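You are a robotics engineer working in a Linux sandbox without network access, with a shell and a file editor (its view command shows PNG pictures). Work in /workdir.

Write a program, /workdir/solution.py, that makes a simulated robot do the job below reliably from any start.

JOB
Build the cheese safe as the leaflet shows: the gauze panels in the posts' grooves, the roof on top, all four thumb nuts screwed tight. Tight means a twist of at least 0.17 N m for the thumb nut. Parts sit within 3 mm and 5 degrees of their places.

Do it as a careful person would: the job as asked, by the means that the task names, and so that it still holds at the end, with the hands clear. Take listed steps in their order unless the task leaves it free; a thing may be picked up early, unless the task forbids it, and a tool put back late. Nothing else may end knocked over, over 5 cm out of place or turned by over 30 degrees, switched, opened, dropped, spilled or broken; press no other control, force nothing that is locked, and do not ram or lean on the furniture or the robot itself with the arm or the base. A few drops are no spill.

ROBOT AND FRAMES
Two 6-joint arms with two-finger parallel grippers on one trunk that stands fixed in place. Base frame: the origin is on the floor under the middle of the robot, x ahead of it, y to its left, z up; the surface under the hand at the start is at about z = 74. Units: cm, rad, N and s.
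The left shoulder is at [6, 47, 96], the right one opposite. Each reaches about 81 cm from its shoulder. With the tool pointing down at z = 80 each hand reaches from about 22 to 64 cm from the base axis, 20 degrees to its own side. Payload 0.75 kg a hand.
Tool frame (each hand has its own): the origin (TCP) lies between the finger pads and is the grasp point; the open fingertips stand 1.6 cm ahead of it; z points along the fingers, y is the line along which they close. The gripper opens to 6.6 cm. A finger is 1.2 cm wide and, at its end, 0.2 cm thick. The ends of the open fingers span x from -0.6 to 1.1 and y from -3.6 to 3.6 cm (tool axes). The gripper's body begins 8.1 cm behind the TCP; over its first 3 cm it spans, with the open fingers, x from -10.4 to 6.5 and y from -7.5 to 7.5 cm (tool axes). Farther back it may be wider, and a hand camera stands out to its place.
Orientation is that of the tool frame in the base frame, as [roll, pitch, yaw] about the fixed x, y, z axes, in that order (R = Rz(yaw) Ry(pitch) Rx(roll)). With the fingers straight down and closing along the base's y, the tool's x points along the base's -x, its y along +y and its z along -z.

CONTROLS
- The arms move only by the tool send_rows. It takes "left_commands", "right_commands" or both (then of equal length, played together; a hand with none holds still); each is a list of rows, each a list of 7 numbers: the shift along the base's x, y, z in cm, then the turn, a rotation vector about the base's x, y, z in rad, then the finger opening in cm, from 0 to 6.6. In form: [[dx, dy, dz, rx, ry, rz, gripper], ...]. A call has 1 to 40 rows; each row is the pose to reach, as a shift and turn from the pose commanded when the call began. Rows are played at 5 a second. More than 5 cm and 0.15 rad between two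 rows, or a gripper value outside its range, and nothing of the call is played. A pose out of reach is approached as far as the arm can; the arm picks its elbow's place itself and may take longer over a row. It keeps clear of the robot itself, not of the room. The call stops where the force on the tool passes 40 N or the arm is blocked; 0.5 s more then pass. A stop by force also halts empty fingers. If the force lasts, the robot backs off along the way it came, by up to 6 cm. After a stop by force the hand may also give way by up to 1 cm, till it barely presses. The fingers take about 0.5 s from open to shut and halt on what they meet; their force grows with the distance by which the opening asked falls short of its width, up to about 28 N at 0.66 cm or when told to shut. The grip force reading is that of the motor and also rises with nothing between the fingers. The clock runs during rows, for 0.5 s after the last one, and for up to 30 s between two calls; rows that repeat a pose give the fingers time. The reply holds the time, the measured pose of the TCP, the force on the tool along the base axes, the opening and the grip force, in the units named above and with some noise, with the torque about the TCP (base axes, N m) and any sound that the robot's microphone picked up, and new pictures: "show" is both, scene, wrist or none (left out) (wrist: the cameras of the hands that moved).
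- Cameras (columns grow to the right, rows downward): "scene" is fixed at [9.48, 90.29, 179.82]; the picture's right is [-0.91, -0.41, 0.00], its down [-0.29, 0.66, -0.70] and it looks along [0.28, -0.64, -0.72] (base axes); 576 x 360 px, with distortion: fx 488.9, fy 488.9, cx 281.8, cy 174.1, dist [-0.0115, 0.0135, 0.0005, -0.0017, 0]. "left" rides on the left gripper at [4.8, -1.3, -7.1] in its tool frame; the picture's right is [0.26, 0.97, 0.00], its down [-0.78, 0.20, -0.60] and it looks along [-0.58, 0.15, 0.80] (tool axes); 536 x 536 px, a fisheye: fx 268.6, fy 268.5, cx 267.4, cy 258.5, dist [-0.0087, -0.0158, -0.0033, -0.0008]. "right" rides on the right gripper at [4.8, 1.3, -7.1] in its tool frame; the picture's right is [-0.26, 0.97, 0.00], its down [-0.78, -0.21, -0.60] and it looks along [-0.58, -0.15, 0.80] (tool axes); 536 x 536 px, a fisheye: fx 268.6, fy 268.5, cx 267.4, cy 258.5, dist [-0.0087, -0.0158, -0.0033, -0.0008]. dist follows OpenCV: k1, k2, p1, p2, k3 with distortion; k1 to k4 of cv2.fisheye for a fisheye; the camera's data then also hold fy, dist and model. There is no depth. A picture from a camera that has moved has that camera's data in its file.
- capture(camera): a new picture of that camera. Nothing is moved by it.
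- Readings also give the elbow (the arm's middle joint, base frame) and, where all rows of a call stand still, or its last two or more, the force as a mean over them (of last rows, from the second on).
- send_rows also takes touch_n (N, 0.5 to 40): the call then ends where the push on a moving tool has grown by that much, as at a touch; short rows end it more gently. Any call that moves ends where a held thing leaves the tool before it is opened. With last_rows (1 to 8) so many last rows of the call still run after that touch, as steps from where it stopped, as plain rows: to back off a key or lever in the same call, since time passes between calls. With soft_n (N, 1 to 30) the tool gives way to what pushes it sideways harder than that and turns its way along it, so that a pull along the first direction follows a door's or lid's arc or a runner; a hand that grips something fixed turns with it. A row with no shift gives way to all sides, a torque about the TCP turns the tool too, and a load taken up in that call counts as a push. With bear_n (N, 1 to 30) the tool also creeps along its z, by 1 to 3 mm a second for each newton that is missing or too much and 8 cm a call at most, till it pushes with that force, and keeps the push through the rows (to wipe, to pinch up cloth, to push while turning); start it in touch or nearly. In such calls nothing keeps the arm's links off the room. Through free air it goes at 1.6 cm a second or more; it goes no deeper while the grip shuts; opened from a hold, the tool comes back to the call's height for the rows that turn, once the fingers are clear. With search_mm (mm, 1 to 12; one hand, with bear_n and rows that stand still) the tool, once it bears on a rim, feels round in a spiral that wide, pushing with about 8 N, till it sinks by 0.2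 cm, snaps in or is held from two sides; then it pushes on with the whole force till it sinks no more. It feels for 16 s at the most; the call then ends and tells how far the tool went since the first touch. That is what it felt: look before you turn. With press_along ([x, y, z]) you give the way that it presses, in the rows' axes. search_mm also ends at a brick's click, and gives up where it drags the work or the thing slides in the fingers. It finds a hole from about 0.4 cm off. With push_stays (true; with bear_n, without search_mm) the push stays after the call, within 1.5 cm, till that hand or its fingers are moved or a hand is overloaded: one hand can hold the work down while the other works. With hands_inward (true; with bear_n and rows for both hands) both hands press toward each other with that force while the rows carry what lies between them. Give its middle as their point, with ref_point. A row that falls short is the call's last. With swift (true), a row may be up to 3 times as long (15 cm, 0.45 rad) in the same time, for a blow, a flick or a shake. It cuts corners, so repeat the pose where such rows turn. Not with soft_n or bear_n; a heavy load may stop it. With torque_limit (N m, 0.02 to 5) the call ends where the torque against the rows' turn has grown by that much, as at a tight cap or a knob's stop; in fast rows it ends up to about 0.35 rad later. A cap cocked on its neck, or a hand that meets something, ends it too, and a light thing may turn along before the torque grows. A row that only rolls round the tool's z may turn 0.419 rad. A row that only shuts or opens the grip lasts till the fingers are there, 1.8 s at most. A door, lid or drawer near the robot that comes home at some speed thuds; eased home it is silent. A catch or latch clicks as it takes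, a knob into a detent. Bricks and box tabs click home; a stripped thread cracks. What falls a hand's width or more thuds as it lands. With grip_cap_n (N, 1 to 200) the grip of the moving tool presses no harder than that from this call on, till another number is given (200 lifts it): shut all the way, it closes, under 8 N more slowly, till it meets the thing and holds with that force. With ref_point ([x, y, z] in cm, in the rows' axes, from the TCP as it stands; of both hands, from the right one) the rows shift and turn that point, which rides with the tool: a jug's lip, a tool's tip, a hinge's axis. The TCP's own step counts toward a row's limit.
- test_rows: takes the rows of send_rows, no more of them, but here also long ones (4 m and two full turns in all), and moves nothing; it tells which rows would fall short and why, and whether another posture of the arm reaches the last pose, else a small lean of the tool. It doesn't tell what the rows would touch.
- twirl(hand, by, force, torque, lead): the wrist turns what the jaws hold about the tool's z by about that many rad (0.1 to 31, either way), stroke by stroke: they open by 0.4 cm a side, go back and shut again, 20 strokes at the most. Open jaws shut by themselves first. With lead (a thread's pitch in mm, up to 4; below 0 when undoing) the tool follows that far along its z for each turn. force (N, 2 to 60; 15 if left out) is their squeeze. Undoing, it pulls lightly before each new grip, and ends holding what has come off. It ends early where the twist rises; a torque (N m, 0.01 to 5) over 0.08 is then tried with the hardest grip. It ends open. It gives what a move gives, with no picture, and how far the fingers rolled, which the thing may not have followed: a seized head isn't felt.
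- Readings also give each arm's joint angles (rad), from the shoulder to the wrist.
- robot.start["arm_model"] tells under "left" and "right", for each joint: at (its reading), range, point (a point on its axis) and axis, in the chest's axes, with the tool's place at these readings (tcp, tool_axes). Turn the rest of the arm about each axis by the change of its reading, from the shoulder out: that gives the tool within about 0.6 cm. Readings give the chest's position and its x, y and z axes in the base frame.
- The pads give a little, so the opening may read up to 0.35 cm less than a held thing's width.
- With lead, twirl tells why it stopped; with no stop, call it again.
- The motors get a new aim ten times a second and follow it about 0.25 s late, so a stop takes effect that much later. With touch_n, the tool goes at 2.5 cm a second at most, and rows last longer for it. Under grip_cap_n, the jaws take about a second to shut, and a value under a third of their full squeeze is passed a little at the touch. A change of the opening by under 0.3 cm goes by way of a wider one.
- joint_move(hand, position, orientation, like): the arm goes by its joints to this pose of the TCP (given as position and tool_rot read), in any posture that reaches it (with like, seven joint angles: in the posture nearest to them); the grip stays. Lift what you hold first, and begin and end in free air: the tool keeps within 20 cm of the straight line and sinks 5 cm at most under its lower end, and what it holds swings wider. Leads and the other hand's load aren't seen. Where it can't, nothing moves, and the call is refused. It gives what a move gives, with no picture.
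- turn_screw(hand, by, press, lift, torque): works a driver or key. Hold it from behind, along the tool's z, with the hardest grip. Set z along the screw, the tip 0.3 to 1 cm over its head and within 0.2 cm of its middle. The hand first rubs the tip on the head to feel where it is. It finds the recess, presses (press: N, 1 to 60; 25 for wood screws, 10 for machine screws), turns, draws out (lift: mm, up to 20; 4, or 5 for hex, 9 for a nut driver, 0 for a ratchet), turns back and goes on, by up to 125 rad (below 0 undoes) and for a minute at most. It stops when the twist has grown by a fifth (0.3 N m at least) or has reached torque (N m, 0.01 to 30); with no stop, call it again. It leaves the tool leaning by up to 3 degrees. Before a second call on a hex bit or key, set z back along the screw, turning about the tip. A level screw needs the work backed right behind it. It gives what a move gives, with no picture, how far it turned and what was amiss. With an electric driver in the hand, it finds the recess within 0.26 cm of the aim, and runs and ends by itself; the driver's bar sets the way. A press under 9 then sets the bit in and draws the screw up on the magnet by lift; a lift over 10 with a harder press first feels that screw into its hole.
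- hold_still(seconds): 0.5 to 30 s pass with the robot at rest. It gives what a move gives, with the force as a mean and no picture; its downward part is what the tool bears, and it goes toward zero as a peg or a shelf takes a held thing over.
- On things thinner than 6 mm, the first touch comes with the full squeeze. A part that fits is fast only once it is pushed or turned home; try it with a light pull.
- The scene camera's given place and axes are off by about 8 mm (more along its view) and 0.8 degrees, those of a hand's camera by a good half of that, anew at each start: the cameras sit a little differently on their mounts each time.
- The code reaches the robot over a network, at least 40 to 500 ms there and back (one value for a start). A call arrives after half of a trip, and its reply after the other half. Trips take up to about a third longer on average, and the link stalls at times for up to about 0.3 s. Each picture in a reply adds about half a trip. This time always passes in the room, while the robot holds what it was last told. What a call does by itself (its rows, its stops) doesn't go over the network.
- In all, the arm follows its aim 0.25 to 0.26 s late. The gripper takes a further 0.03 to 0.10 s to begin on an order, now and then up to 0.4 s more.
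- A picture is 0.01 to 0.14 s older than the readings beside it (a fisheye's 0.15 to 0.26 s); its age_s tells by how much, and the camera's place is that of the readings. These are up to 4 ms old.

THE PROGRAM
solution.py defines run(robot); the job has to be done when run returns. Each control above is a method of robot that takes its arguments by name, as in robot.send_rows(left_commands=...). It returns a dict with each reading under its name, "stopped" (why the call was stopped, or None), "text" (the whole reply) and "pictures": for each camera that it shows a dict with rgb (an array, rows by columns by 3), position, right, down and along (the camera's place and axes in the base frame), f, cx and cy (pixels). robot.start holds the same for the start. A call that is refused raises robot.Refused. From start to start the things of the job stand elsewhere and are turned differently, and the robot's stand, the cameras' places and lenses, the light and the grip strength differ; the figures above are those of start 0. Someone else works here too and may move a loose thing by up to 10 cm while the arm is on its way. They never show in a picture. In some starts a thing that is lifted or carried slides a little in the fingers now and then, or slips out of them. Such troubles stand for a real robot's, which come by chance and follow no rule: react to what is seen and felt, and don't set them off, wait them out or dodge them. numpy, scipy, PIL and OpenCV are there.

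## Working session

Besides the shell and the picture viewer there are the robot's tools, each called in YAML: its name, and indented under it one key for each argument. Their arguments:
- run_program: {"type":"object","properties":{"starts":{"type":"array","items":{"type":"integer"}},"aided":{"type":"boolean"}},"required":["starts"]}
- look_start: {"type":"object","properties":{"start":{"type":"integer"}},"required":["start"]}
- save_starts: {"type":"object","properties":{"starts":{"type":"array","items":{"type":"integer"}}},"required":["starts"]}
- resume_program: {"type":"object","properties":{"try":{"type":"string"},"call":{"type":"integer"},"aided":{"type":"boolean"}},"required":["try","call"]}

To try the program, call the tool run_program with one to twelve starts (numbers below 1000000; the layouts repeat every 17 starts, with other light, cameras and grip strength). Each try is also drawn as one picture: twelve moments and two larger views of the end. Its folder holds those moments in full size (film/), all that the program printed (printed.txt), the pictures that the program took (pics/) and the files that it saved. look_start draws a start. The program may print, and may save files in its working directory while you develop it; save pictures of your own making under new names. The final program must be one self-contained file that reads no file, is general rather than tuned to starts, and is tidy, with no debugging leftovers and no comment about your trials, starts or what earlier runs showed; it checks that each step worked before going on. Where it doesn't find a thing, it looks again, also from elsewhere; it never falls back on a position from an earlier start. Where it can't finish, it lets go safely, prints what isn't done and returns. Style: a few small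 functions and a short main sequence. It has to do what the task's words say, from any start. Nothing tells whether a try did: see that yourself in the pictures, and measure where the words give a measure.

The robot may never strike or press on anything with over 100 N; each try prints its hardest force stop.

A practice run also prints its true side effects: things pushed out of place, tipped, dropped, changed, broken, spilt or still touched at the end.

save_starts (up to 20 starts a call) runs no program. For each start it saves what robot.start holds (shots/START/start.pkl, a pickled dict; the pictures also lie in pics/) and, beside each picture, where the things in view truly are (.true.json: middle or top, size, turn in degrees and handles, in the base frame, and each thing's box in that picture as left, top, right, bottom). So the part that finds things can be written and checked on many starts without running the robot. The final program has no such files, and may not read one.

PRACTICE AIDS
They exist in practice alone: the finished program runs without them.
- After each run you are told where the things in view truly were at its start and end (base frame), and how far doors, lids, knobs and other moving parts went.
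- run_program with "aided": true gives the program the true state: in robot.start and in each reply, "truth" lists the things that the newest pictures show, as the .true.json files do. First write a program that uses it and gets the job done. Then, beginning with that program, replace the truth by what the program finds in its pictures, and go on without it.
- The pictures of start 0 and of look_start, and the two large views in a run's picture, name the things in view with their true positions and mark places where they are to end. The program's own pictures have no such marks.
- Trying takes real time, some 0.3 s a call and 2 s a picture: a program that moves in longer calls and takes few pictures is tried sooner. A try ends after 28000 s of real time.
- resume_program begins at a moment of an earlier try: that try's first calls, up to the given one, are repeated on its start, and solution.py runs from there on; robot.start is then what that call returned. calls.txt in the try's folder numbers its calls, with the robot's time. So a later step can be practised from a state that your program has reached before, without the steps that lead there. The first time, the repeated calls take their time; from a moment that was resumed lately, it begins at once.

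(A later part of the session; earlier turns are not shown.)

```bash
cd /workdir && cat dev/job.py
```

```text
# ---------------------------------------------------------------- choosing grips

def obstacles(bench, place, *but):
    """Points on the edges of the things round a place."""
    eye = place + (0, 0, 100)
    points = np.concatenate([np.r_[b.outline(eye, 0.02)[0], apply(b.T, b.points)] for b in bench.things(*but)])
    return points[np.linalg.norm(points - place, axis=1) < 24]


def clearance(T, opening, points):
    """About how near the hand at T comes to the points."""
    x, y, z = apply(inv(T), points).T
    body = np.max([np.abs(x + 1.95) - 8.45, np.abs(y) - 7.5, z + 8.1], 0)
    camera = np.max([np.abs(x - 5) - 2, np.abs(y) - 3.5, z + 5.8], 0)
    fingers = np.max([np.abs(x - 0.2) - 1.1 + 0.3 * z, np.abs(y) - opening / 2 - 0.9 + 0.45 * z, z - 1.6], 0)
    return np.min([body, camera, fingers + 0.5], initial=9)


def effort(arm, T, lift, opening, points):
    """The cost of working at T and of lifting straight up from there; over 100 where it cannot be done."""
    cost = arm.strain(T)
    if cost < 100:
        room = clearance(T, opening, points)
        cost += arm.strain(raised(T, lift)) + 20 * (1 + T[2, 2]) + 100 * (room < 0.3) + 10 * max(0, 1.5 - room)
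    return cost


def ways_to_hold(bench, part, T, depth, more=np.zeros((0, 3))):
    """For each arm and grip, the least effort of handling the part at T, and the turn of the part that gives it."""
    points = np.r_[obstacles(bench, T[:3, 3], part), more]
    turns = [pose(R=rot_z(2 * PI * k / part.turns)) for k in range(part.turns)]
    costs = np.array([[[effort(arm, T @ turn @ grip, depth + 1, part.opening, points) for turn in turns]
                       for grip in part.grips] for arm in bench.arms])
    return costs.min(2), np.array(turns)[costs.argmin(2)]


def tipping_route(bench, nut, seats):
    """A leg as route gives it, on which the nut is tipped by a quarter turn: onto its rim, or from there onto its other face."""
    def ways(place, yaws, lean):
        poses, points = pose(place) @ grips(0, yaws, [lean], back=0.3, up=1.1), obstacles(bench, place, nut)
        return np.array([[effort(arm, T, 1, nut.opening, points) for T in poses] for arm in bench.arms]), poses

    stands, legs = nut.stands(), []
    yaws = np.degrees(nut.facing()) + np.arange(0, 360, 20)
    here, takes = ways(apply(nut.T, (0, 0, 0.35 if stands else 0.85)), yaws[::9] if stands else yaws, 47)
    here[:, 1:] += 40 * stands
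    for seat in seats:
        place = apply(seat.T, (0, 0, 0.85 if stands else 1.2))
        there, gives = ways(place, yaws, -43)
        costs = np.maximum(there, ways(place, yaws, 0 if stands else 47)[0])[:, None] + here[..., None]
        a, t, g = np.unravel_index(costs.argmin(), costs.shape)
        legs.append((costs.min(), bench.arms[a], inv(nut.T) @ takes[t], seat, inv(seat.T) @ gives[g] @ inv(takes[t]) @ nut.T))
    return min(legs, key=lambda leg: leg[0])


def route(bench, part, goals, stages=(), upright=False):
    """The cheapest way to a goal, with a new grip at a stage where needed: its cost, and the first leg's
    arm, grip on the part, seat, and grip on the seat."""
    def ways(seat):
        return ways_to_hold(bench, part, seat.T, seat.depth)

    if part.stands() or part.inverted and not part.leans():
        leg = tipping_route(bench, part, [*stages, *free_spots(bench, part, bench.base.T, 25)])
        if part.stands() or leg[0] < 100:
            return leg
    here, turn = ways_to_hold(bench, part, part.T, part.seat.depth)
    legs = [(seat, *ways(seat)) for seat in goals]
    for _, costs, _ in legs if upright else ():
        costs[:, 1:] += 100
    last = np.min([costs for _, costs, _ in legs], 0)
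    if upright and (part.leans() or part.inverted):
        legs = []
    if not legs or (here + last).min() > 25:
        legs += [(seat, costs + 15 + (costs + last).min(), turns) for seat in stages for costs, turns in [ways(seat)]]
    seat, costs, turns = min(legs, key=lambda leg: (here + leg[1]).min())
    a, g = np.unravel_index((here + costs).argmin(), here.shape)
    return (here + costs).min(), bench.arms[a], turn[a, g] @ part.grips[g], seat, turns[a, g] @ inv(turn[a, g])


# ---------------------------------------------------------------- picking and putting

# A panel's shift along its side, how far its first and its second end are outside their grooves, and its height.
LATCHING = ((-0.95, 0.3, 2.2, 1.5), (-0.95, 0.3, 2.2, -0.8), (0, 0.3, 2.1, -0.8), (0, -0.35, 1.9, -0.8), (1.0, 0.1, 1.9, -0.8),
            (1.0, 0, 0.3, -0.8), (0, 0, 0.3, -0.8), (0, -0.1, -0.4, -0.8), (0, 0.35, 0.35, -1.0), (0, 0, 0, -2.5))
# A stud has play in its hole and is hidden by the nut, so the nut dabs round the middle before it is pushed on there.
DABBING = [(0, 0, 3.6), (0, 0, 0.7)] + [(*spot, z) for spot in ((0.17, 0), (-0.08, 0.15), (-0.08, -0.15)) for z in (0.3, -0.45, 0.3)]
DABBING += [(0, 0, 0.3), (0, 0, -0.75)]
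PAST_THREAD, SPLAY = -0.42, 0.13
RETRIES = ((0, 0), (0, 0), (0, 0), (0.1, 0.1), (-0.1, -0.1), (0.1, -0.1), (-0.1, 0.1), (0, 0))


def look_over(bench, arm, body):
    """Find a body again from high above, or else from all round."""
    bench.rise_over(arm, body.T[:3, 3])
    if not bench.sees(arm, body):
        if body in bench.nuts:
            body.lose()
        body.root.found = False
        bench.survey()
    if not body.root.found:
        raise Failure('the %s is lost' % body.root.name)


def approach(bench, arm, body, grip, opening):
    """Hover over a grip and look. True if the body shows there; else it is looked for and False returned."""
    before = body.T @ grip
    bench.travel(arm, arm.column(before, before[2, 3] + 5)[-1], opening=opening, look=True)
    if bench.sees(arm, body) and apart(before, body.T @ grip, 5) < 1.6:
        return True
    note('say', 'MOVED', body.name, untwist(inv(before) @ body.T @ grip))  # DEV
    look_over(bench, arm, body)
    return False


def pick(bench, arm, part, grip):
    """Grip a part. False if it is not in the fingers then."""
    if not approach(bench, arm, part, grip, part.opening) or part.seat in bench.studs:
        return False
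    arm.move(*arm.line(part.T @ grip), speed=0.5)
    arm.grip(0)
    note('say', 'pick', part.name, arm.hand, untwist(inv(part.T @ grip) @ arm.tool.T), arm.gap)  # DEV
    part.root.doubt(NUDGED)
    if abs(arm.gap - part.width) > 0.25:
        arm.grip(part.opening)
        look_over(bench, arm, part)
        return False
    shift = untwist(inv(arm.tool.T) @ part.T @ grip) * (1, 0, 1, 0, 1, 0)
    part.seat = Seat(part.parent, part.state, part.seat.depth)
    part.put(arm.tool.T @ twist(shift) @ inv(grip), arm.tool, sigmas(0.15, 0.1, 0.02, 0.03))
    arm.held = part
    lift = part.seat.depth + 1
    arm.move(*arm.line(raised(arm.tool.T, lift)), speed=0.4)
    return True


def entry(bench, part, seat):
    """Poses in the seat's frame that lead a part in. A panel sinks between the posts at a slant; then each end in turn
    tips its post back a little and sweeps across it, so that the groove drops over the edge."""
    if seat in bench.studs:
        return [pose(place) for place in DABBING]
    if seat not in bench.grooves:
        return [pose((0, 0, seat.depth + z)) for z in (1.6, 0.7, -0.9 if seat.depth else -0.15)]
    return [pose((x, -(first + second) / 2, seat.depth + z), rot_z((second - first) / np.ptp(part.points[:, 0])))
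            for x, first, second, z in LATCHING]


def post_lean(bench, arm, groove):
    """How far the tops of the posts beside a panel are out of place, as the other hand sees them; a poor fit counts too."""
    posts = sorted(bench.posts, key=lambda post: abs(flat(post.T) - flat(groove.T)))[:2]
    for post in posts:
        post.doubt(sigmas(0, 0, 0.05, 0.02))
    bench.look(bench.watch(arm, groove.T[:3, 3]), bench.base)
    lean = max(np.hypot(*apply(inv(p.seat.T) @ p.T, (0, 0, POST_HEIGHT))[:2]) + 2 * max(0.38 - p.score, 0) for p in posts)
    note('say', 'post lean', lean, ['%.2f/%d' % (p.score, p.count) for p in posts])  # DEV
    for post in posts:
        post.put(post.seat.T, bench.base, SEATED)
    return lean


def lower(bench, arm, seat, turn):
    """Line the held part up over its seat, see that it enters, and push it home."""
    part, steps, on_stud, home = arm.held, entry(bench, arm.held, seat), seat in bench.studs, seat.turned(turn)

    def goal(step):
        return seat.T @ step @ turn @ inv(part.state) @ pose((SPLAY * on_stud, 0, 0))

    def observe(slid, turned, in_doubt=False):
        part.loosen(slid, turned)
        shown = bench.look(arm, seat.parent)[1]
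        if part is bench.roof or in_doubt and part in bench.posts:
            part.loosen(0.1 * in_doubt, 0.05 * in_doubt)
            shown += bench.look(bench.watch(arm, seat.T[:3, 3]), seat.parent)[1]
        note('say', 'at', part.name, untwist(inv(seat.T) @ part.T @ inv(turn)), part.height(home), 'in hand', inv(part.state)[:3, 3], 'lean %.0f' % np.degrees(np.arccos(-part.state[2, 2])), '%.2f' % part.score, arm.gap, arm.reply[arm.hand + '_contact_force'])  # DEV
        note('truth', arm, part)  # DEV
        return not seat.parent or seat.parent.root in shown

    def sinks(path, speed, halts=False):
        arm.move(*map(goal, path), speed=speed, free=False, look=True, halts=halts)
        observe(0.05, 0.06)
        return part.height(home) < max(path[-1][2, 3] + 0.55, 0.35) and part.off(home) < (0.45 if on_stud else 1)

    def enters(shift, doubt):
        if seat in bench.grooves:
            return sinks([shift @ step for step in steps], 0.4, True) and post_lean(bench, arm, seat) < doubt
        return sinks([shift @ step for step in steps], 0.15, on_stud) and (not on_stud or part.height(home) > PAST_THREAD)

    for attempt, (x, y) in enumerate(RETRIES[:2] if on_stud and part.fell else RETRIES):
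        if part.off(seat) > 3:
            bench.travel(arm, arm.nearest(goal(steps[0]), REACH - 0.5), look=True)
        else:
            arm.move(raised(arm.tool.T, (seat.T @ steps[0] - part.T)[2, 3]), goal(steps[0]), speed=0.5, look=True, halts=True)
        if not observe(0.25, 0.04, attempt > 0) and not attempt:
            look_over(bench, arm, seat.parent)
        elif part.off(seat) < 3:
            if enters(pose((x, y, 0)), 0.27 + 0.08 * attempt):
                if not seat.depth or sinks([pose((0, 0, z)) for z in np.linspace(steps[-1][2, 3], -0.35, 5)[1:]], 0.35):
                    return
            steps = [step for step in steps if not on_stud or step[2, 3] < 1]
        if seat.parent:
            seat.parent.root.doubt(NUDGED)
    raise Misfit('the %s does not go into its place' % part.name)


def draw_back(bench, arm, part):
    """Rise from a part that has been let go of, and tell whether it shows."""
    part.root.doubt(NUDGED)
    for _ in range(2):
        arm.move(*arm.column(arm.tool.T, arm.tool.T[2, 3] + 6), speed=0.6, look=True)
        bench.look(arm, part)
        note('say', 'placed', untwist(inv(part.seat.T) @ part.T), part.score, part.count)  # DEV
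        note('truth', arm, part)  # DEV
        if part.score > (0.4 if part.seat in bench.studs + bench.grooves else 0.17):
            return True
    return False


def release(bench, arm, seat, turn):
    """Let go of the held part in its seat, and see that it is there."""
    part, arm.held = arm.held, None
    arm.grip(part.opening)
    part.settle(seat, turn)
    if not draw_back(bench, arm, part):
        raise Slipped('the %s is not where it was put' % part.name)


def goes_in(bench, arm, seat, turn):
    """Lower the held part into its seat. If it will not go, put it back for a new grip and give False."""
    try:
        lower(bench, arm, seat, turn)
        return True
    except Misfit:
        note('say', 'MISFIT')  # DEV
        lower(bench, arm, arm.held.seat, np.eye(4))
        release(bench, arm, arm.held.seat, np.eye(4))
        return False


def retrieve(bench, arm, part, seats):
    """Find a part that has fallen: at one of the seats, or lying about."""
    part.lose()
    part.fell, part.inverted = True, False
    bench.rise_over(arm, part.T[:3, 3])
    arm.grip(OPEN)
    view = bench.look(arm)[0]
    for seat in [seat for seat in seats if part.off(seat) < 4 and seat not in bench.studs]:
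        part.put(raised(seat.T, min(seat.depth / 2, 0.8)), seat.parent, sigmas(0.5, 0.7, 0.05, 0.06) if seat.depth else ASTRAY)
        if lock(view, [part], 0.45) and (seat.depth or part.off(seat) < 0.9):
            part.seat = seat
            return
        part.lose()
    bench.scan(arm)
    bench.survey()
    if not part.found:
        raise Failure('the %s fell and cannot be found' % part.name)


def bring(bench, part, goals, stages=(), upright=False, finish=release):
    """Move a part to one of the goals, and finish there. A nut takes its thread only one way up, which does not show:
    one that fell and then does not stay on its stud is turned over."""
    for _ in range(20 if upright else 9):
        cost, arm, grip, seat, turn = route(bench, part, goals, stages, upright)
        note('say', 'route', part.name, cost, arm.hand, 'lean', np.degrees(np.arccos(-grip[2, 2])), seat.T[:3, 3], seat in goals)  # DEV
        try:
            if cost > 100:
                look_over(bench, arm, part)
            elif pick(bench, arm, part, grip):
                part.inverted = part.fell if seat in bench.studs else part.inverted and turn[2, 2] > 0.5
                if goes_in(bench, arm, seat, turn):
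                    (finish if seat in goals else release)(bench, arm, seat, turn)
                    if part.seat in goals:
                        return
        except Slipped:
            note('say', 'SLIPPED')  # DEV
            retrieve(bench, arm, part, (part.seat, seat.turned(turn) if seat.depth else seat))
        if part.seat in bench.studs:
            return
    raise Failure('the %s %s' % (part.name, 'cannot be reached' if cost > 100 else 'could not be moved'))


# ---------------------------------------------------------------- sliding the base to where the arms can build on it

WALL_OPENING, WALL_PRIED, DRAG_RADIUS = 2.5, 1.7, 7.3


def cells(places):
    """The map's cells at places given as x + iy."""
    return tuple(np.clip(np.round((part - GRID[0, 0, k]) / CELL).astype(int), 0, GRID.shape[k] - 1)
                 for k, part in enumerate((places.real, places.imag)))


def room_round(bodies):
    """For each cell, about how far it is from the bodies."""
    points = np.dstack([GRID, np.full(GRID.shape[:2], TABLE_Z + 0.4)])
    return np.min([b.gap(points) for b in bodies], 0)


def front_edge(bench):
    """Where the table begins, but never close to the robot's stand."""
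    x, band = GRID[:, 0, 0], bench.bare[:, np.abs(GRID[0, :, 1] - 5) < 35]
    beyond = (x < 40) & (8 * (band > 0).sum(1) < (band < 0).sum(1))
    return np.max(x[beyond] + CELL, initial=21)


def overreach(hand, place, z, along=0, lean=0.0):
    """The cost of the stretch for work at a place, with the tool leaning either way along a line."""
    radius = np.min([abs(place + s * along * HAND * np.sin(lean) - complex(*shoulder(hand)[:2])) for s in (-1, 1)], 0)
< truncated lines 307-320 >
...1))
    place, turn = start + x + 1j * y, np.exp(1j * (yaw + angle))
    corners = CORNERS @ (1, 1j)
    sides = np.roll(corners, -1) - corners
    studs = np.min([overreach(hand, place + turn * corners, 90.5) for hand in SIDE], 0)
    panels = overreach('left', place + turn * (corners + sides / 2), 96.5, turn * sides / abs(sides), 0.2)
    roof = np.min([overreach('right', place, 91.5, turn, lean) + 25 * lean for lean in (0.35, 0.52, 0.7)], 0)
    edge = front_edge(bench)
    cost = (3 * studs + panels).sum(1) + roof[:, 0] + np.maximum(edge + 3.5 - (place + turn * corners).real.min(1), 0) ** 2 / 2
    cost += 0.05 * np.hypot(x, y)[:, 0] + abs(angle[:, 0])
    rim = (corners[:, None] + sides[:, None] * np.arange(8) / 8).ravel()
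    rim = rim.real * 10.7 / 8.5 + 1j * rim.imag * 8.7 / 6.5
    room, outer = room_round(bench.large[1:]), (start + np.exp(1j * yaw) * rim).real.max()
    nuts = [nut for nut in bench.nuts if nut.found]
    in_way = np.zeros((len(place), len(nuts)), bool)
    for share in np.linspace(0.3, 1, 8):
        at, by = start + share * (place - start), np.exp(1j * (yaw + share ** 2 * angle))
        least = room[cells(at + by * rim)].min(1)
        cost += 3 * np.maximum(1 + share - least, 0) ** 2 + 100 * (least < 0.1) + np.maximum((at + by * rim).real.max(1) - outer, 0) ** 2 / 2
        cost += 300 * np.maximum(edge + 0.1 - (at + by * corners).real.min(1), 0) ** 2
        in_way |= from_base(np.array([flat(nut.T) for nut in nuts]), at, by) < (2 if share < 1 else 4.5)
    best = (cost + 6 * in_way.sum(1)).argmin()
    stay = (abs(x) + abs(y) + abs(angle)).argmin()
    note('say', 'site', place[best], np.degrees(yaw + angle[best]), cost[best], cost[stay], 'edge', front_edge(bench), studs[best], panels[best])  # DEV
    site = pose((place[best, 0].real, place[best, 0].imag, bench.base.T[2, 3]), rot_z(yaw + angle[best, 0]))
    return site, cost[stay] - cost[best], [nut for nut, near in zip(nuts, in_way[best]) if near]


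def free_spots(bench, near, site, count=15):
    """Seats on bare table, clear of the things and of the base's site, nearest first."""
    places = GRID @ (1, 1j)
    free = cv2.erode((bench.bare > 0).astype(np.uint8), np.ones((13, 13))) & (room_round(bench.large) > 5) & (room_round(bench.nuts) > 5)
    free &= (from_base(places, flat(site), np.exp(1j * heading(site))) > 11) & (places.real > front_edge(bench) + 6)
    spots = sorted(places[::10, ::10][free[::10, ::10] > 0], key=lambda p: abs(p - flat(near.T)))
    return [Seat(None, pose((p.real, p.imag, TABLE_Z))) for p in spots[:count]]


def on_way(start, end, share):
    """A pose on the base's way: it moves off first and turns later."""
    return pose(start[:3, 3] + share * (end - start)[:3, 3], rot_z(heading(start) + share ** 2 * heading(end @ inv(start))))


def leverage(start, end, place):
    """The torque that a hand at a place on the base needs for a step, as a lever on the base's friction."""
    x, y, *_, angle = untwist(inv(start) @ end)
    return abs(DRAG_RADIUS ** 2 * angle - place[0] * y + place[1] * x) / np.linalg.norm((x, y, DRAG_RADIUS * angle))


def wall_grip(bench, site):
    """The arm and the grip on the thin wall beside a socket that get the base farthest on its way, and how far."""
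    shares, options = np.linspace(0, 1, 13), []
    stops, points = [on_way(bench.base.T, site, share) for share in shares], obstacles(bench, bench.base.T[:3, 3], bench.base)
    for corner, out in ((corner, np.sign(corner) * axis) for corner in CORNERS for axis in np.eye(2)):
        for grip in grips(0, np.degrees(np.arctan2(out[1], out[0])) + np.array([-90, 90]), (0, 10), back=0.26, up=0.77):
            grip = pose(np.r_[corner + 1.52 * out, 0]) @ grip
            prying = np.cumsum([max(leverage(a, b, grip[:3, 3]) - 7, 0) ** 2 / 12 for a, b in zip(stops, stops[1:])])
            for arm in bench.arms:
                costs = prying + np.maximum.accumulate([effort(arm, T @ grip, 1.5, WALL_OPENING, points) for T in stops])[1:]
                costs += 100 * np.cumsum(np.abs(np.diff([arm.angles(T @ grip)[5] for T in stops])) > 2)
                options += [(cost + 80 * (1 - share), arm, grip, T) for cost, share, T in zip(costs[2:], shares[3:], stops[3:])]
    cost, arm, grip, end = min(options, key=lambda option: option[0])
    note('say', 'slide', cost, np.linalg.norm(end - site), arm.hand, grip[:3, 3])  # DEV
    if cost > 100:
        raise Failure('the base cannot be reached')
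    return arm, grip, end


def drag(bench, arm, end):
    """Lead the pinched base to a pose, leg by leg, for as long as it is seen to follow the hand."""
    base, goal = bench.base, raised(arm.tool.T, 0.15)
    for stop in [on_way(base.T, end, share) for share in np.linspace(0, 1, 2 + int(apart(base.T, end, 14) / 5))[1:]] + [end] * 2:
        start, hold = base.T, inv(base.T) @ arm.tool.T
        poses = [T @ inv(start) @ goal for T in between(start, stop, 4)]
        if apart(start, end, 14) < 0.8 or arm.strain(poses[-1]) > 100 or arm.gap > WALL_PRIED:
            return
        goal = poses[-1]
        arm.move(*poses, speed=0.5, free=False, look=True)
        T = arm.tool.T @ inv(hold)
        base.put(pose(np.r_[T[:2, 3], start[2, 3]], rot_z(heading(T))), None, ASTRAY / 2)
        base.doubt(sigmas(0, 0, 0, 0.07), about=hold)
        if not bench.sees(arm, base) or arm.stopped or apart(arm.tool.T, goal, 0) > 1.2:
            note('say', 'BLOCKED')  # DEV
            return
        note('say', 'slid', untwist(inv(stop) @ T), untwist(inv(stop) @ base.T), arm.gap, arm.reply[arm.hand + '_contact_force'])  # DEV


def slide(bench, site):
    """Pinch the base at a socket and slide it toward the site."""
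    base = bench.base
    arm, grip, end = wall_grip(bench, site)
    if not approach(bench, arm, base, grip, WALL_OPENING):
        return
    arm.move(*arm.line(raised(base.T @ grip, 1.5)), base.T @ grip, speed=0.3, free=False)
    note('say', 'in', untwist(inv(base.T @ grip) @ arm.tool.T))  # DEV
    if (arm.tool.T - base.T @ grip)[2, 3] < 0.35:
        arm.grip(0)
        drag(bench, arm, end)
        arm.ease()
        arm.grip(WALL_OPENING)
        base.doubt(ASTRAY)
    arm.move(*arm.line(raised(arm.tool.T, 2)), speed=0.6)
    look_over(bench, arm, base)


def hemmed_in(bench, nut, site):
    """Whether the finished safe would keep the hands from a nut."""
    safe = apply(site, np.mgrid[-10.7:10.7:12j, -8.7:8.7:10j, 0:11:7j].reshape(3, -1).T)
    return ways_to_hold(bench, nut, nut.T, 0, safe)[0].min() > ways_to_hold(bench, nut, nut.T, 0)[0].min() + 30


def place_base(bench):
    """Slide the base within reach if it is not, and take the nuts out of its way."""
    if len(bench.vacant(bench.sockets)) < 4:  # DEV
        return  # DEV
    worth = 4
    for _ in range(12):
        site, gain, in_way = choose_site(bench)
        if gain <= worth:
            site, in_way = bench.base.T, []
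        in_way += [nut for nut in bench.nuts if nut.found and hemmed_in(bench, nut, site)]
        if in_way:
            bring(bench, in_way[0], free_spots(bench, in_way[0], site))
        elif gain > worth:
            slide(bench, site)
            worth *= 2
        else:
            return
    raise Failure('the base could not be brought within reach')


# ---------------------------------------------------------------- the leaflet's steps

ROLL, WELL_ON, FREE_RUN, PITCH, OFF_CENTRE = 2.85, 14, 32.7, 0.1, pose((-0.15, 0, 0))
TIGHT, WRIST_FRICTION, SEATING, FULL_TWIST = 0.17, 0.12, 0.2, 0.41


def find_parts(bench):
    bench.survey(6)
    if any(not body.found for body in bench.large):
        raise Failure('some things are not to be seen: ' + ', '.join(body.name for body in bench.missing()))


def set_posts(bench):
    for socket in bench.vacant(bench.sockets):
        stages = [s.turned(pose(R=rot_z(k * PI / 2))) for s in bench.vacant(bench.sockets) if s is not socket for k in range(4)]
        post = min((p for p in bench.posts if p.seat not in bench.sockets), key=lambda p: route(bench, p, [socket], stages[-4:])[0])
        bring(bench, post, [socket], stages)
        note('state', bench)  # DEV


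def set_panels(bench):
    for groove in bench.vacant(bench.grooves):
        long = abs(groove.state[1, 3]) > 1
        bring(bench, next(p for p in bench.panels if p.seat not in bench.grooves and (p.points.max(0)[0] > 7) == long), [groove])
        note('state', bench)  # DEV


def set_roof(bench):
    if bench.vacant([bench.crown]):
        bring(bench, bench.roof, [bench.crown])


def rolled(start, angle):
    """Commands that only roll the hand, clockwise as seen from above for a positive angle."""
    return [start @ pose(R=rot_z(a)) for a in np.linspace(0, angle, int(abs(angle) / 0.41) + 2)]


def stroke(arm, nut, angle):
    """Turn the gripped nut on, with a light push if it is far, and give the torque that this takes at the end."""
    before, push = arm.roll, np.interp(nut.turned, (0, WELL_ON + 3), (0.8, 0.25))
    aims = rolled(raised(arm.neutral(), -push), angle) if angle > 0.4 else [arm.aim @ pose(R=rot_z(angle))] * 2
    arm.send(aims)
    nut.turned += arm.roll - before
    note('nut', 'stroke %.2f' % nut.turned, arm, nut)  # DEV
    return arm.reply[arm.hand + '_wrist_torque'][2]


def regrip(arm, nut, T, roll):
    """Open, come back to the pose T with the hand at another roll, and shut with the nut toward the middle of the pads."""
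    q = np.r_[arm.angles(T)[:5], arm.joints.q[5]]
    aims = [arm.neutral()] * 3 + rolled(fk(arm.hand, q + np.mean(arm.play(q), 0)), roll - arm.roll)
    aims += [aims[-1] @ OFF_CENTRE] * 2
    arm.send(aims, [0] + [nut.opening] * (len(aims) - 2) + [0])
    note('nut', 'regrip', arm, nut)  # DEV


def turn_on(arm, nut):
    """Turn the nut as far as one grip goes: fast while it must run free, then step by step. Gives the torque it bore."""
    torques, borne = [0.0], 0.0
    while borne < FULL_TWIST and arm.roll < ROLL - 0.15 and len(torques) < 40:
        if torques[-1] < borne - 0.07 > 0.15 or sum(t > SEATING for t in torques) > 9 or abs(arm.gap - nut.width) > 0.3:
            break
        angle = 0.07 if max(torques) > SEATING else max(min(FREE_RUN - nut.turned, ROLL - arm.roll), 0.15)
        torques.append(stroke(arm, nut, angle))
        borne = max(borne, np.mean(torques[-2:]))
    return borne


def screw_down(arm, nut, T, limit):
    """Screw a nut down till it bears well over the twist asked for, or has turned past a limit. Where the pads slip
    on its knurls, they grip anew a little farther on. Gives the highest torque that was read."""
    level, seated = T[2, 3], []
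    for _ in range(14):
        borne = turn_on(arm, nut)
        seated += [borne] if borne > SEATING else []
        if borne >= FULL_TWIST or len(seated) == 4 or nut.turned > limit or abs(arm.gap - nut.width) > 0.3:
            break
        regrip(arm, nut, T, arm.roll + 0.3 if borne > SEATING and arm.roll < ROLL - 1 else -ROLL)
        T = raised(T, 0.6 * (level - arm.tool.T[2, 3]))
    note('say', 'TWIST', seated, nut.turned)  # DEV
    return max(seated, default=0)


def start_nut(bench, arm, seat, turn):
    """Turn the nut that has been set on its stud into the thread."""
    arm.held.turned = 0.0
    stroke(arm, arm.held, ROLL - arm.roll)
    release(bench, arm, seat, raised(turn, -0.1))


def work_nut(bench, stud, tight):
    """Screw the nut on a stud part of the way down, or tight, and give the twist that it bore."""
    nut = next(nut for nut in bench.nuts if nut.seat is stud)
    costs, turns = ways_to_hold(bench, nut, nut.T, 0)
    a = costs[:, 0].argmin()
    arm, grip = bench.arms[a], turns[a, 0] @ nut.grips[0]
    if not approach(bench, arm, nut, grip, nut.opening) or nut.seat is not stud:
        return 0.0
    T = pose(np.r_[nut.T[:2, 3], bench.crown.T[2, 3] + ROOF_THICKNESS + 1.9], (nut.T @ grip)[:3, :3])
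    arm.move(*arm.line(T @ OFF_CENTRE), speed=0.5)
    arm.grip(0)
    borne = screw_down(arm, nut, T, max(nut.turned, FREE_RUN) + 6 if tight else WELL_ON) - WRIST_FRICTION
    if abs(arm.gap - nut.width) > 0.3 and borne <= TIGHT:
        arm.grip(nut.opening)
        retrieve(bench, arm, nut, [])
    else:
        nut.put(raised(stud.T, max(-0.05 - nut.turned * PITCH / 2 / PI, ROOF_THICKNESS - STUD_HEIGHT)), bench.roof, SET_DOWN)
        arm.grip(nut.opening)
        draw_back(bench, arm, nut)
        if nut.inverted and borne < 0 and nut.turned > FREE_RUN + 11:
            nut.seat = Seat(bench.roof, nut.state, STUD_HEIGHT - ROOF_THICKNESS)
    return borne


def start_nuts(bench):
    """Set a nut on each bare stud and turn it well on."""
    bench.survey()
    if bench.missing():
        raise Failure('a thumb nut is not to be seen')
    stages = [Seat(bench.roof, pose((x, y, ROOF_THICKNESS))) for x in (-3.5, 3.5) for y in (-5.5, 5.5)]
    for _ in range(9):
        if not bench.vacant(bench.studs):
            return
        stud = bench.vacant(bench.studs)[0]
        nut = min((n for n in bench.nuts if n.seat not in bench.studs), key=lambda n: n.off(stud))
        bring(bench, nut, [stud], stages, upright=True, finish=start_nut)
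        work_nut(bench, nut.seat, tight=False)
        note('state', bench)  # DEV
    raise Failure('a thumb nut does not stay on its stud')


def set_nuts(bench):
    """Start all four nuts, then tighten them crosswise."""
    for stud in bench.studs[::2] + bench.studs[1::2]:
        for margin in (0.08, 0.06, 0.03, 0, 0):
            start_nuts(bench)
            borne = work_nut(bench, stud, tight=True)
            if borne > TIGHT + margin:
                print('A thumb nut is tight, with a twist of about %.2f N m.' % borne)
                break
        else:
            raise Failure('a thumb nut does not come tight')


def let_go(bench):
    """Put back what a hand still holds, or else set it down where it is, and take both hands away."""
    for arm in sorted(bench.arms, key=lambda arm: not arm.held):
        try:
            if arm.held:
                lower(bench, arm, arm.held.seat, np.eye(4))
        except Failure:
            if arm.held:
                arm.move(*arm.line(raised(arm.tool.T, TABLE_Z - arm.held.T[2, 3])), speed=0.3, free=False, touch_n=15)
        if arm.held or arm.opening < 2:
            arm.held = None
            arm.grip(4)
        bench.park(arm)


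def main(robot):
    bench = Bench(robot)
    steps = [('finding the parts', find_parts), ('placing the base', place_base), ('the posts', set_posts), ('the panels', set_panels),
             ('the roof', set_roof), ('the thumb nuts', set_nuts)]
    if note('resume', bench):  # DEV
        steps.pop(0)  # DEV
    try:
        while steps:
            steps[0][1](bench)
            steps.pop(0)
            note('state', bench)  # DEV
    except (Failure, robot.Refused) as reason:
        print('Stopped, as %s. Not done: %s.' % (reason, ', '.join(name for name, _ in steps)))
    let_go(bench)
```

```bash
cd /workdir && cat dev/bench.py
```

```text
# ---------------------------------------------------------------- the bench and what stands on it

SEATED, SET_DOWN, NUDGED = sigmas(0.08, 0.05, 0.01, 0.015), sigmas(0.12, 0.02, 0.001, 0), sigmas(0.1, 0.003, 0, 0.01)
LOOKOUTS = (((38, 14, 105), -20, 0), ((52, 20, 104), 10, 15), ((38, 42, 104), -100, -5),
            ((56, 42, 103), -20, 15), ((30, 22, 104), -70, -5), ((42, 2, 103), -45, 25))


def grips(height, yaws, leans, back=0.0, up=0.0):
    return [pose((0, 0, height), down(np.radians(yaw), np.radians(lean))) @ pose((-back, 0, -up)) for yaw in yaws for lean in leans]


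# For each kind of part: its grips, its width between the fingers, and in how many turns it looks the same.
HANDLING = dict(post=(grips(8.6, (0, 90, 180, 270), (0, 12, 24, 36), back=0.3), 2.3, 1),
                panel=(grips(9.1, [0], (0, 10, 20)), 0.5, 2),
                roof=(grips(2.9, [0], (0, 10, 20, 30, 40)), 1.8, 2),
                nut=(grips(0.85, [0], [0], up=0.98) + grips(0.85, [0], (15, 30, 40), back=0.3, up=1.1), 2.25, 12))


class Seat:
    """A pose for a part, on a parent body or in the room, and how deep the part goes in there."""

    def __init__(self, parent, state, depth=0.0):
        self.parent, self.state, self.depth = parent, state, depth

    @property
    def T(self):
        return self.parent.T @ self.state if self.parent else self.state

    def turned(self, turn):
        return Seat(self.parent, self.state @ turn, self.depth)


class Part(Body):
    """A body that is handled, and the seat that it is in."""

    def __init__(self, belief, name, solids, seat=Seat(None, pose((0, 0, TABLE_Z)))):
        super().__init__(belief, name, solids, seat.state, seat.parent, SEATED)
        self.seat, (self.grips, self.width, self.turns) = seat, HANDLING[name]
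        self.opening, self.turned, self.fell, self.inverted = self.width + 1.7, 0.0, False, False

    def loosen(self, shift, turn):
        """Allow for the part having slid and turned between the fingers."""
        self.doubt(np.array([shift, 0.02, shift, 0.005, turn, 0.005]), about=inv(self.state))

    def refit(self, view):
        """Find how far the held part has slid down and swung in the fingers."""
        def trial(drop, swing):
            self.state = pose(R=rot_y(swing)) @ inv(self.parent.T) @ raised(self.T, -drop)
            self.loosen(0.25, 0.06)
            return fit(view, [self])

        return self.belief.keep_best(trial, [(drop, swing) for drop in (0, 0.6, 1.2, 1.8) for swing in (-0.12, 0, 0.12)], 0.35)

    def settle(self, seat, turn):
        """Take it that the part rests in a seat. A nut that has been turned over looks as it did before."""
        self.put(seat.T @ turn if turn[2, 2] > -0.5 else seat.T, seat.parent, SEATED if seat.depth else SET_DOWN)
        self.seat = seat

    def lose(self):
        """Forget where the part is."""
        self.seat = Seat(None, pose(np.r_[self.T[:2, 3], TABLE_Z]))
        self.state, self.parent, self.found = self.seat.state, None, False

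    def off(self, seat):
        """How far it is beside the seat."""
        return abs(flat(self.T) - flat(seat.T))

    def leans(self):
        return 0.5 < self.T[2, 2] < 0.98

    def stands(self):
        """Whether it is a nut on its rim."""
        return self.T[2, 2] < 0.5 and self.name == 'nut'

    def facing(self):
        return np.arctan2(self.T[1, 2], self.T[0, 2])

    def height(self, seat):
        """How far the highest corner of its foot is from home in the seat."""
        return apply(self.T - seat.T, self.points[self.points[:, 2] < self.points[:, 2].min() + 0.02])[:, 2].max()


class Bench:
    """The arms, the things on the table, and a map of where the table shows bare."""

    def __init__(self, robot):
        self.belief = belief = Belief()
        self.arms = [Arm(robot, belief, hand) for hand in SIDE]
        self.base = Body(belief, 'base', BASE, pose((0, 0, TABLE_Z + 2)))
        post_holder = Body(belief, 'post holder', POST_HOLDER, pose((0, 0, TABLE_Z + 2), rot_z(-PI / 2)))
        panel_holder = Body(belief, 'panel holder', PANEL_HOLDER, pose((0, 0, TABLE_Z + 2.2), rot_z(-PI / 2)))
        self.posts = [Part(belief, 'post', POST, Seat(post_holder, pose((x, 0, 0)), 1.3)) for x in POST_SLOTS]
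        self.panels = [Part(belief, 'panel', panel_shape(n), Seat(panel_holder, pose((0, y, -1.7)), 1.7)) for y, n in PANEL_SLOTS]
        self.roof, self.nuts = Part(belief, 'roof', ROOF), [Part(belief, 'nut', NUT) for _ in range(4)]
        self.large, self.bare = [self.base, panel_holder, self.roof, post_holder], np.zeros(GRID.shape[:2])
        self.sockets = [Seat(self.base, pose(np.r_[CORNERS[k], 0], rot_z(k * PI / 2)), 1.3) for k in range(4)]
        self.grooves = [Seat(self.base, pose(np.r_[CORNERS[k] + CORNERS[k - 3], 0] / 2, rot_z(k * PI / 2)), POST_HEIGHT) for k in range(4)]
        self.crown = Seat(self.base, pose((0, 0, POST_HEIGHT)), STUD_HEIGHT)
        self.studs = [Seat(self.roof, pose(np.r_[corner, STUD_HEIGHT])) for corner in CORNERS]

    def vacant(self, seats):
        """The seats that hold no part yet, the farthest from the left shoulder first."""
        taken = [b.seat for b in self.belief.frames if isinstance(b, Part)]
        return sorted((s for s in seats if s not in taken), key=lambda s: -np.linalg.norm(s.T[:3, 3] - shoulder('left')))

    def things(self, *but):
        return [b for b in self.belief.bodies() if b.name != 'finger' and b not in but]

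    def top(self):
        """The level above all that stands on the table."""
        return max([TABLE_Z + 13.5] + [apply(b.T, b.points)[:, 2].max() for b in self.things() if b.root.parent is None])

    def look(self, arm, wanted=None):
        """Fit what is near to a new picture, and search it for the wanted thing if that is not in its place."""
        view = arm.view()
        note('before', self, arm)  # DEV
        arm.joints.doubt(np.full(6, 3e-4))
        self.roof.doubt(NUDGED * (self.roof.parent is self.base))
        for nut in self.nuts:
            nut.doubt(ROLLED / 2 * (nut is wanted and nut.stands()))
        for body in self.things():
            body.score = 0.0
            body.count = 0  # DEV
        roots = [b for b in self.things() if b.root is b and np.linalg.norm((b.T - arm.tool.T)[:2, 3]) < 3 * b.points.max() + 8]
        needed, shown = wanted and wanted.root, []
        for body in sorted(roots, key=lambda b: (b.name == 'nut', b is not needed)):
            body.doubt(NUDGED / 10)
            if follow(view, body) if body is needed else lock(view, body.family()) or body.parent and body.refit(view):
                shown.append(body)
        if wanted in self.nuts and needed is self.base and (wanted.score < (0.3 if wanted.stands() else 0.5) or wanted.leans()):
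            self.find_on_roof(view, wanted)
        note('view', view, arm, roots, shown)  # DEV
        return view, shown

    def sees(self, arm, body):
        """Whether a new picture shows the thing that the body is part of, and the body itself if it is a nut."""
        return body.root in self.look(arm, body)[1] and (body not in self.nuts or body.score > 0.37)

    def find_on_roof(self, view, nut):
        """Find a nut at the stud where it was, or anywhere on the roof."""
        studs = [s for s in self.studs if nut.off(s) < 4 and (s is nut.seat or self.vacant([s]))]
        if any(find_at_stud(view, nut, stud) for stud in studs):
            note('say', 'AT STUD', nut.seat in self.studs, nut.leans(), nut.T[:3, 3], nut.score)  # DEV
            return True
        if find_nut(view, nut, apply(self.roof.T, (0, 0, ROOF_THICKNESS)), 14):
            nut.put(nut.T, self.roof, SET_DOWN)
            nut.seat = next((s for s in studs if nut.off(s) < 0.7), Seat(self.roof, nut.state))
            note('say', 'FALLEN', nut.T[:3, 3], nut.score)  # DEV
            return True
        return False

    def missing(self):
        return [b for b in self.large + self.nuts if not b.found]

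    def survey(self, least=0):
        """Look round with both hands from at least so many places, and from more as long as something is missing."""
        stops = [(arm, *lookout) for half in (LOOKOUTS[:3], LOOKOUTS[3:]) for arm in self.arms for lookout in half]
        for k, (arm, (x, y, z), yaw, lean) in enumerate(stops):
            if k < least or self.missing():
                side = -SIDE[arm.hand]
                self.travel(arm, pose((x, side * y, z), down(np.radians(side * yaw), np.radians(lean))), look=True)
                self.scan(arm)

    def scan(self, arm):
        view, shown = self.look(arm)
        for body in self.large:
            if not body.found:
                search(view, body, 200)
            elif body not in shown and not body.parent and not lock(view, body.family(), 0.45):
                search(view, body, 14)
        for nut in [nut for nut in self.nuts if not nut.found]:
            if not (find_nut(view, nut, (40, 0, TABLE_Z), 200) or self.roof.parent and self.find_on_roof(view, nut)):
                break
            for double in [n for n in self.nuts if n is not nut and n.found and not n.parent and n.off(nut) < 4]:
                if not (lock(view, [double], 0.45) and double.off(nut) > 2):
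                    double.lose()
        f, seen = from_above(view, TABLE_Z, covered(view, self.belief.bodies()))
        self.bare += seen * np.where(could_be('table', f), 1, -1)
        note('view', view, arm, self.large + self.nuts, [b for b in self.large + self.nuts if b.found])  # DEV

    def travel(self, arm, T, **options):
        """Take the hand to T over the top of everything, with the other hand out of the way."""
        for other in self.arms:
            if other is not arm:
                self.park(other)
        hang = -(apply(arm.held.T, arm.held.points) - arm.tool.T[:3, 3])[:, 2].min() if arm.held else 0
        for _ in range(2):
            if arm.move(*arm.way(T, self.top() + max(hang, 2) + 2.5), **options):
                return
            if arm.stopped != 'out of reach':
                break
        raise Failure('the %s arm was stopped on its way: %s' % (arm.hand, arm.stopped))

    def rise_over(self, arm, place):
        """Take the hand high up, to where its camera has a place in view."""
        lean = np.clip(np.hypot(*(place - shoulder(arm.hand))[:2]) / 50 - 1, 0, 0.5)
        T = pose(np.r_[place[:2], self.top() + 13], arm.tool.T[:3, :3] if arm.held else down(arm.direction(place), lean))
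        self.travel(arm, arm.nearest(T), look=True)

    def watch(self, worker, place):
        """The other hand, set to look at a place from its own side."""
        arm = next(other for other in self.arms if other is not worker)
        yaw = arm.direction(place)
        post = pose(np.r_[place[:2] - 21 * rot_z(yaw)[:2, 0], 102], down(yaw, 0.7))
        if np.linalg.norm((arm.tool.T - post)[:3, 3]) > 3:
            arm.move(*arm.way(post, 100), look=True)
        return arm

    def park(self, arm):
        rest = pose((27, -45 * SIDE[arm.hand], 101), down(0))
        if np.linalg.norm((arm.tool.T - rest)[:3, 3]) > 5:
            arm.move(*arm.way(rest, self.top() + 5))
```

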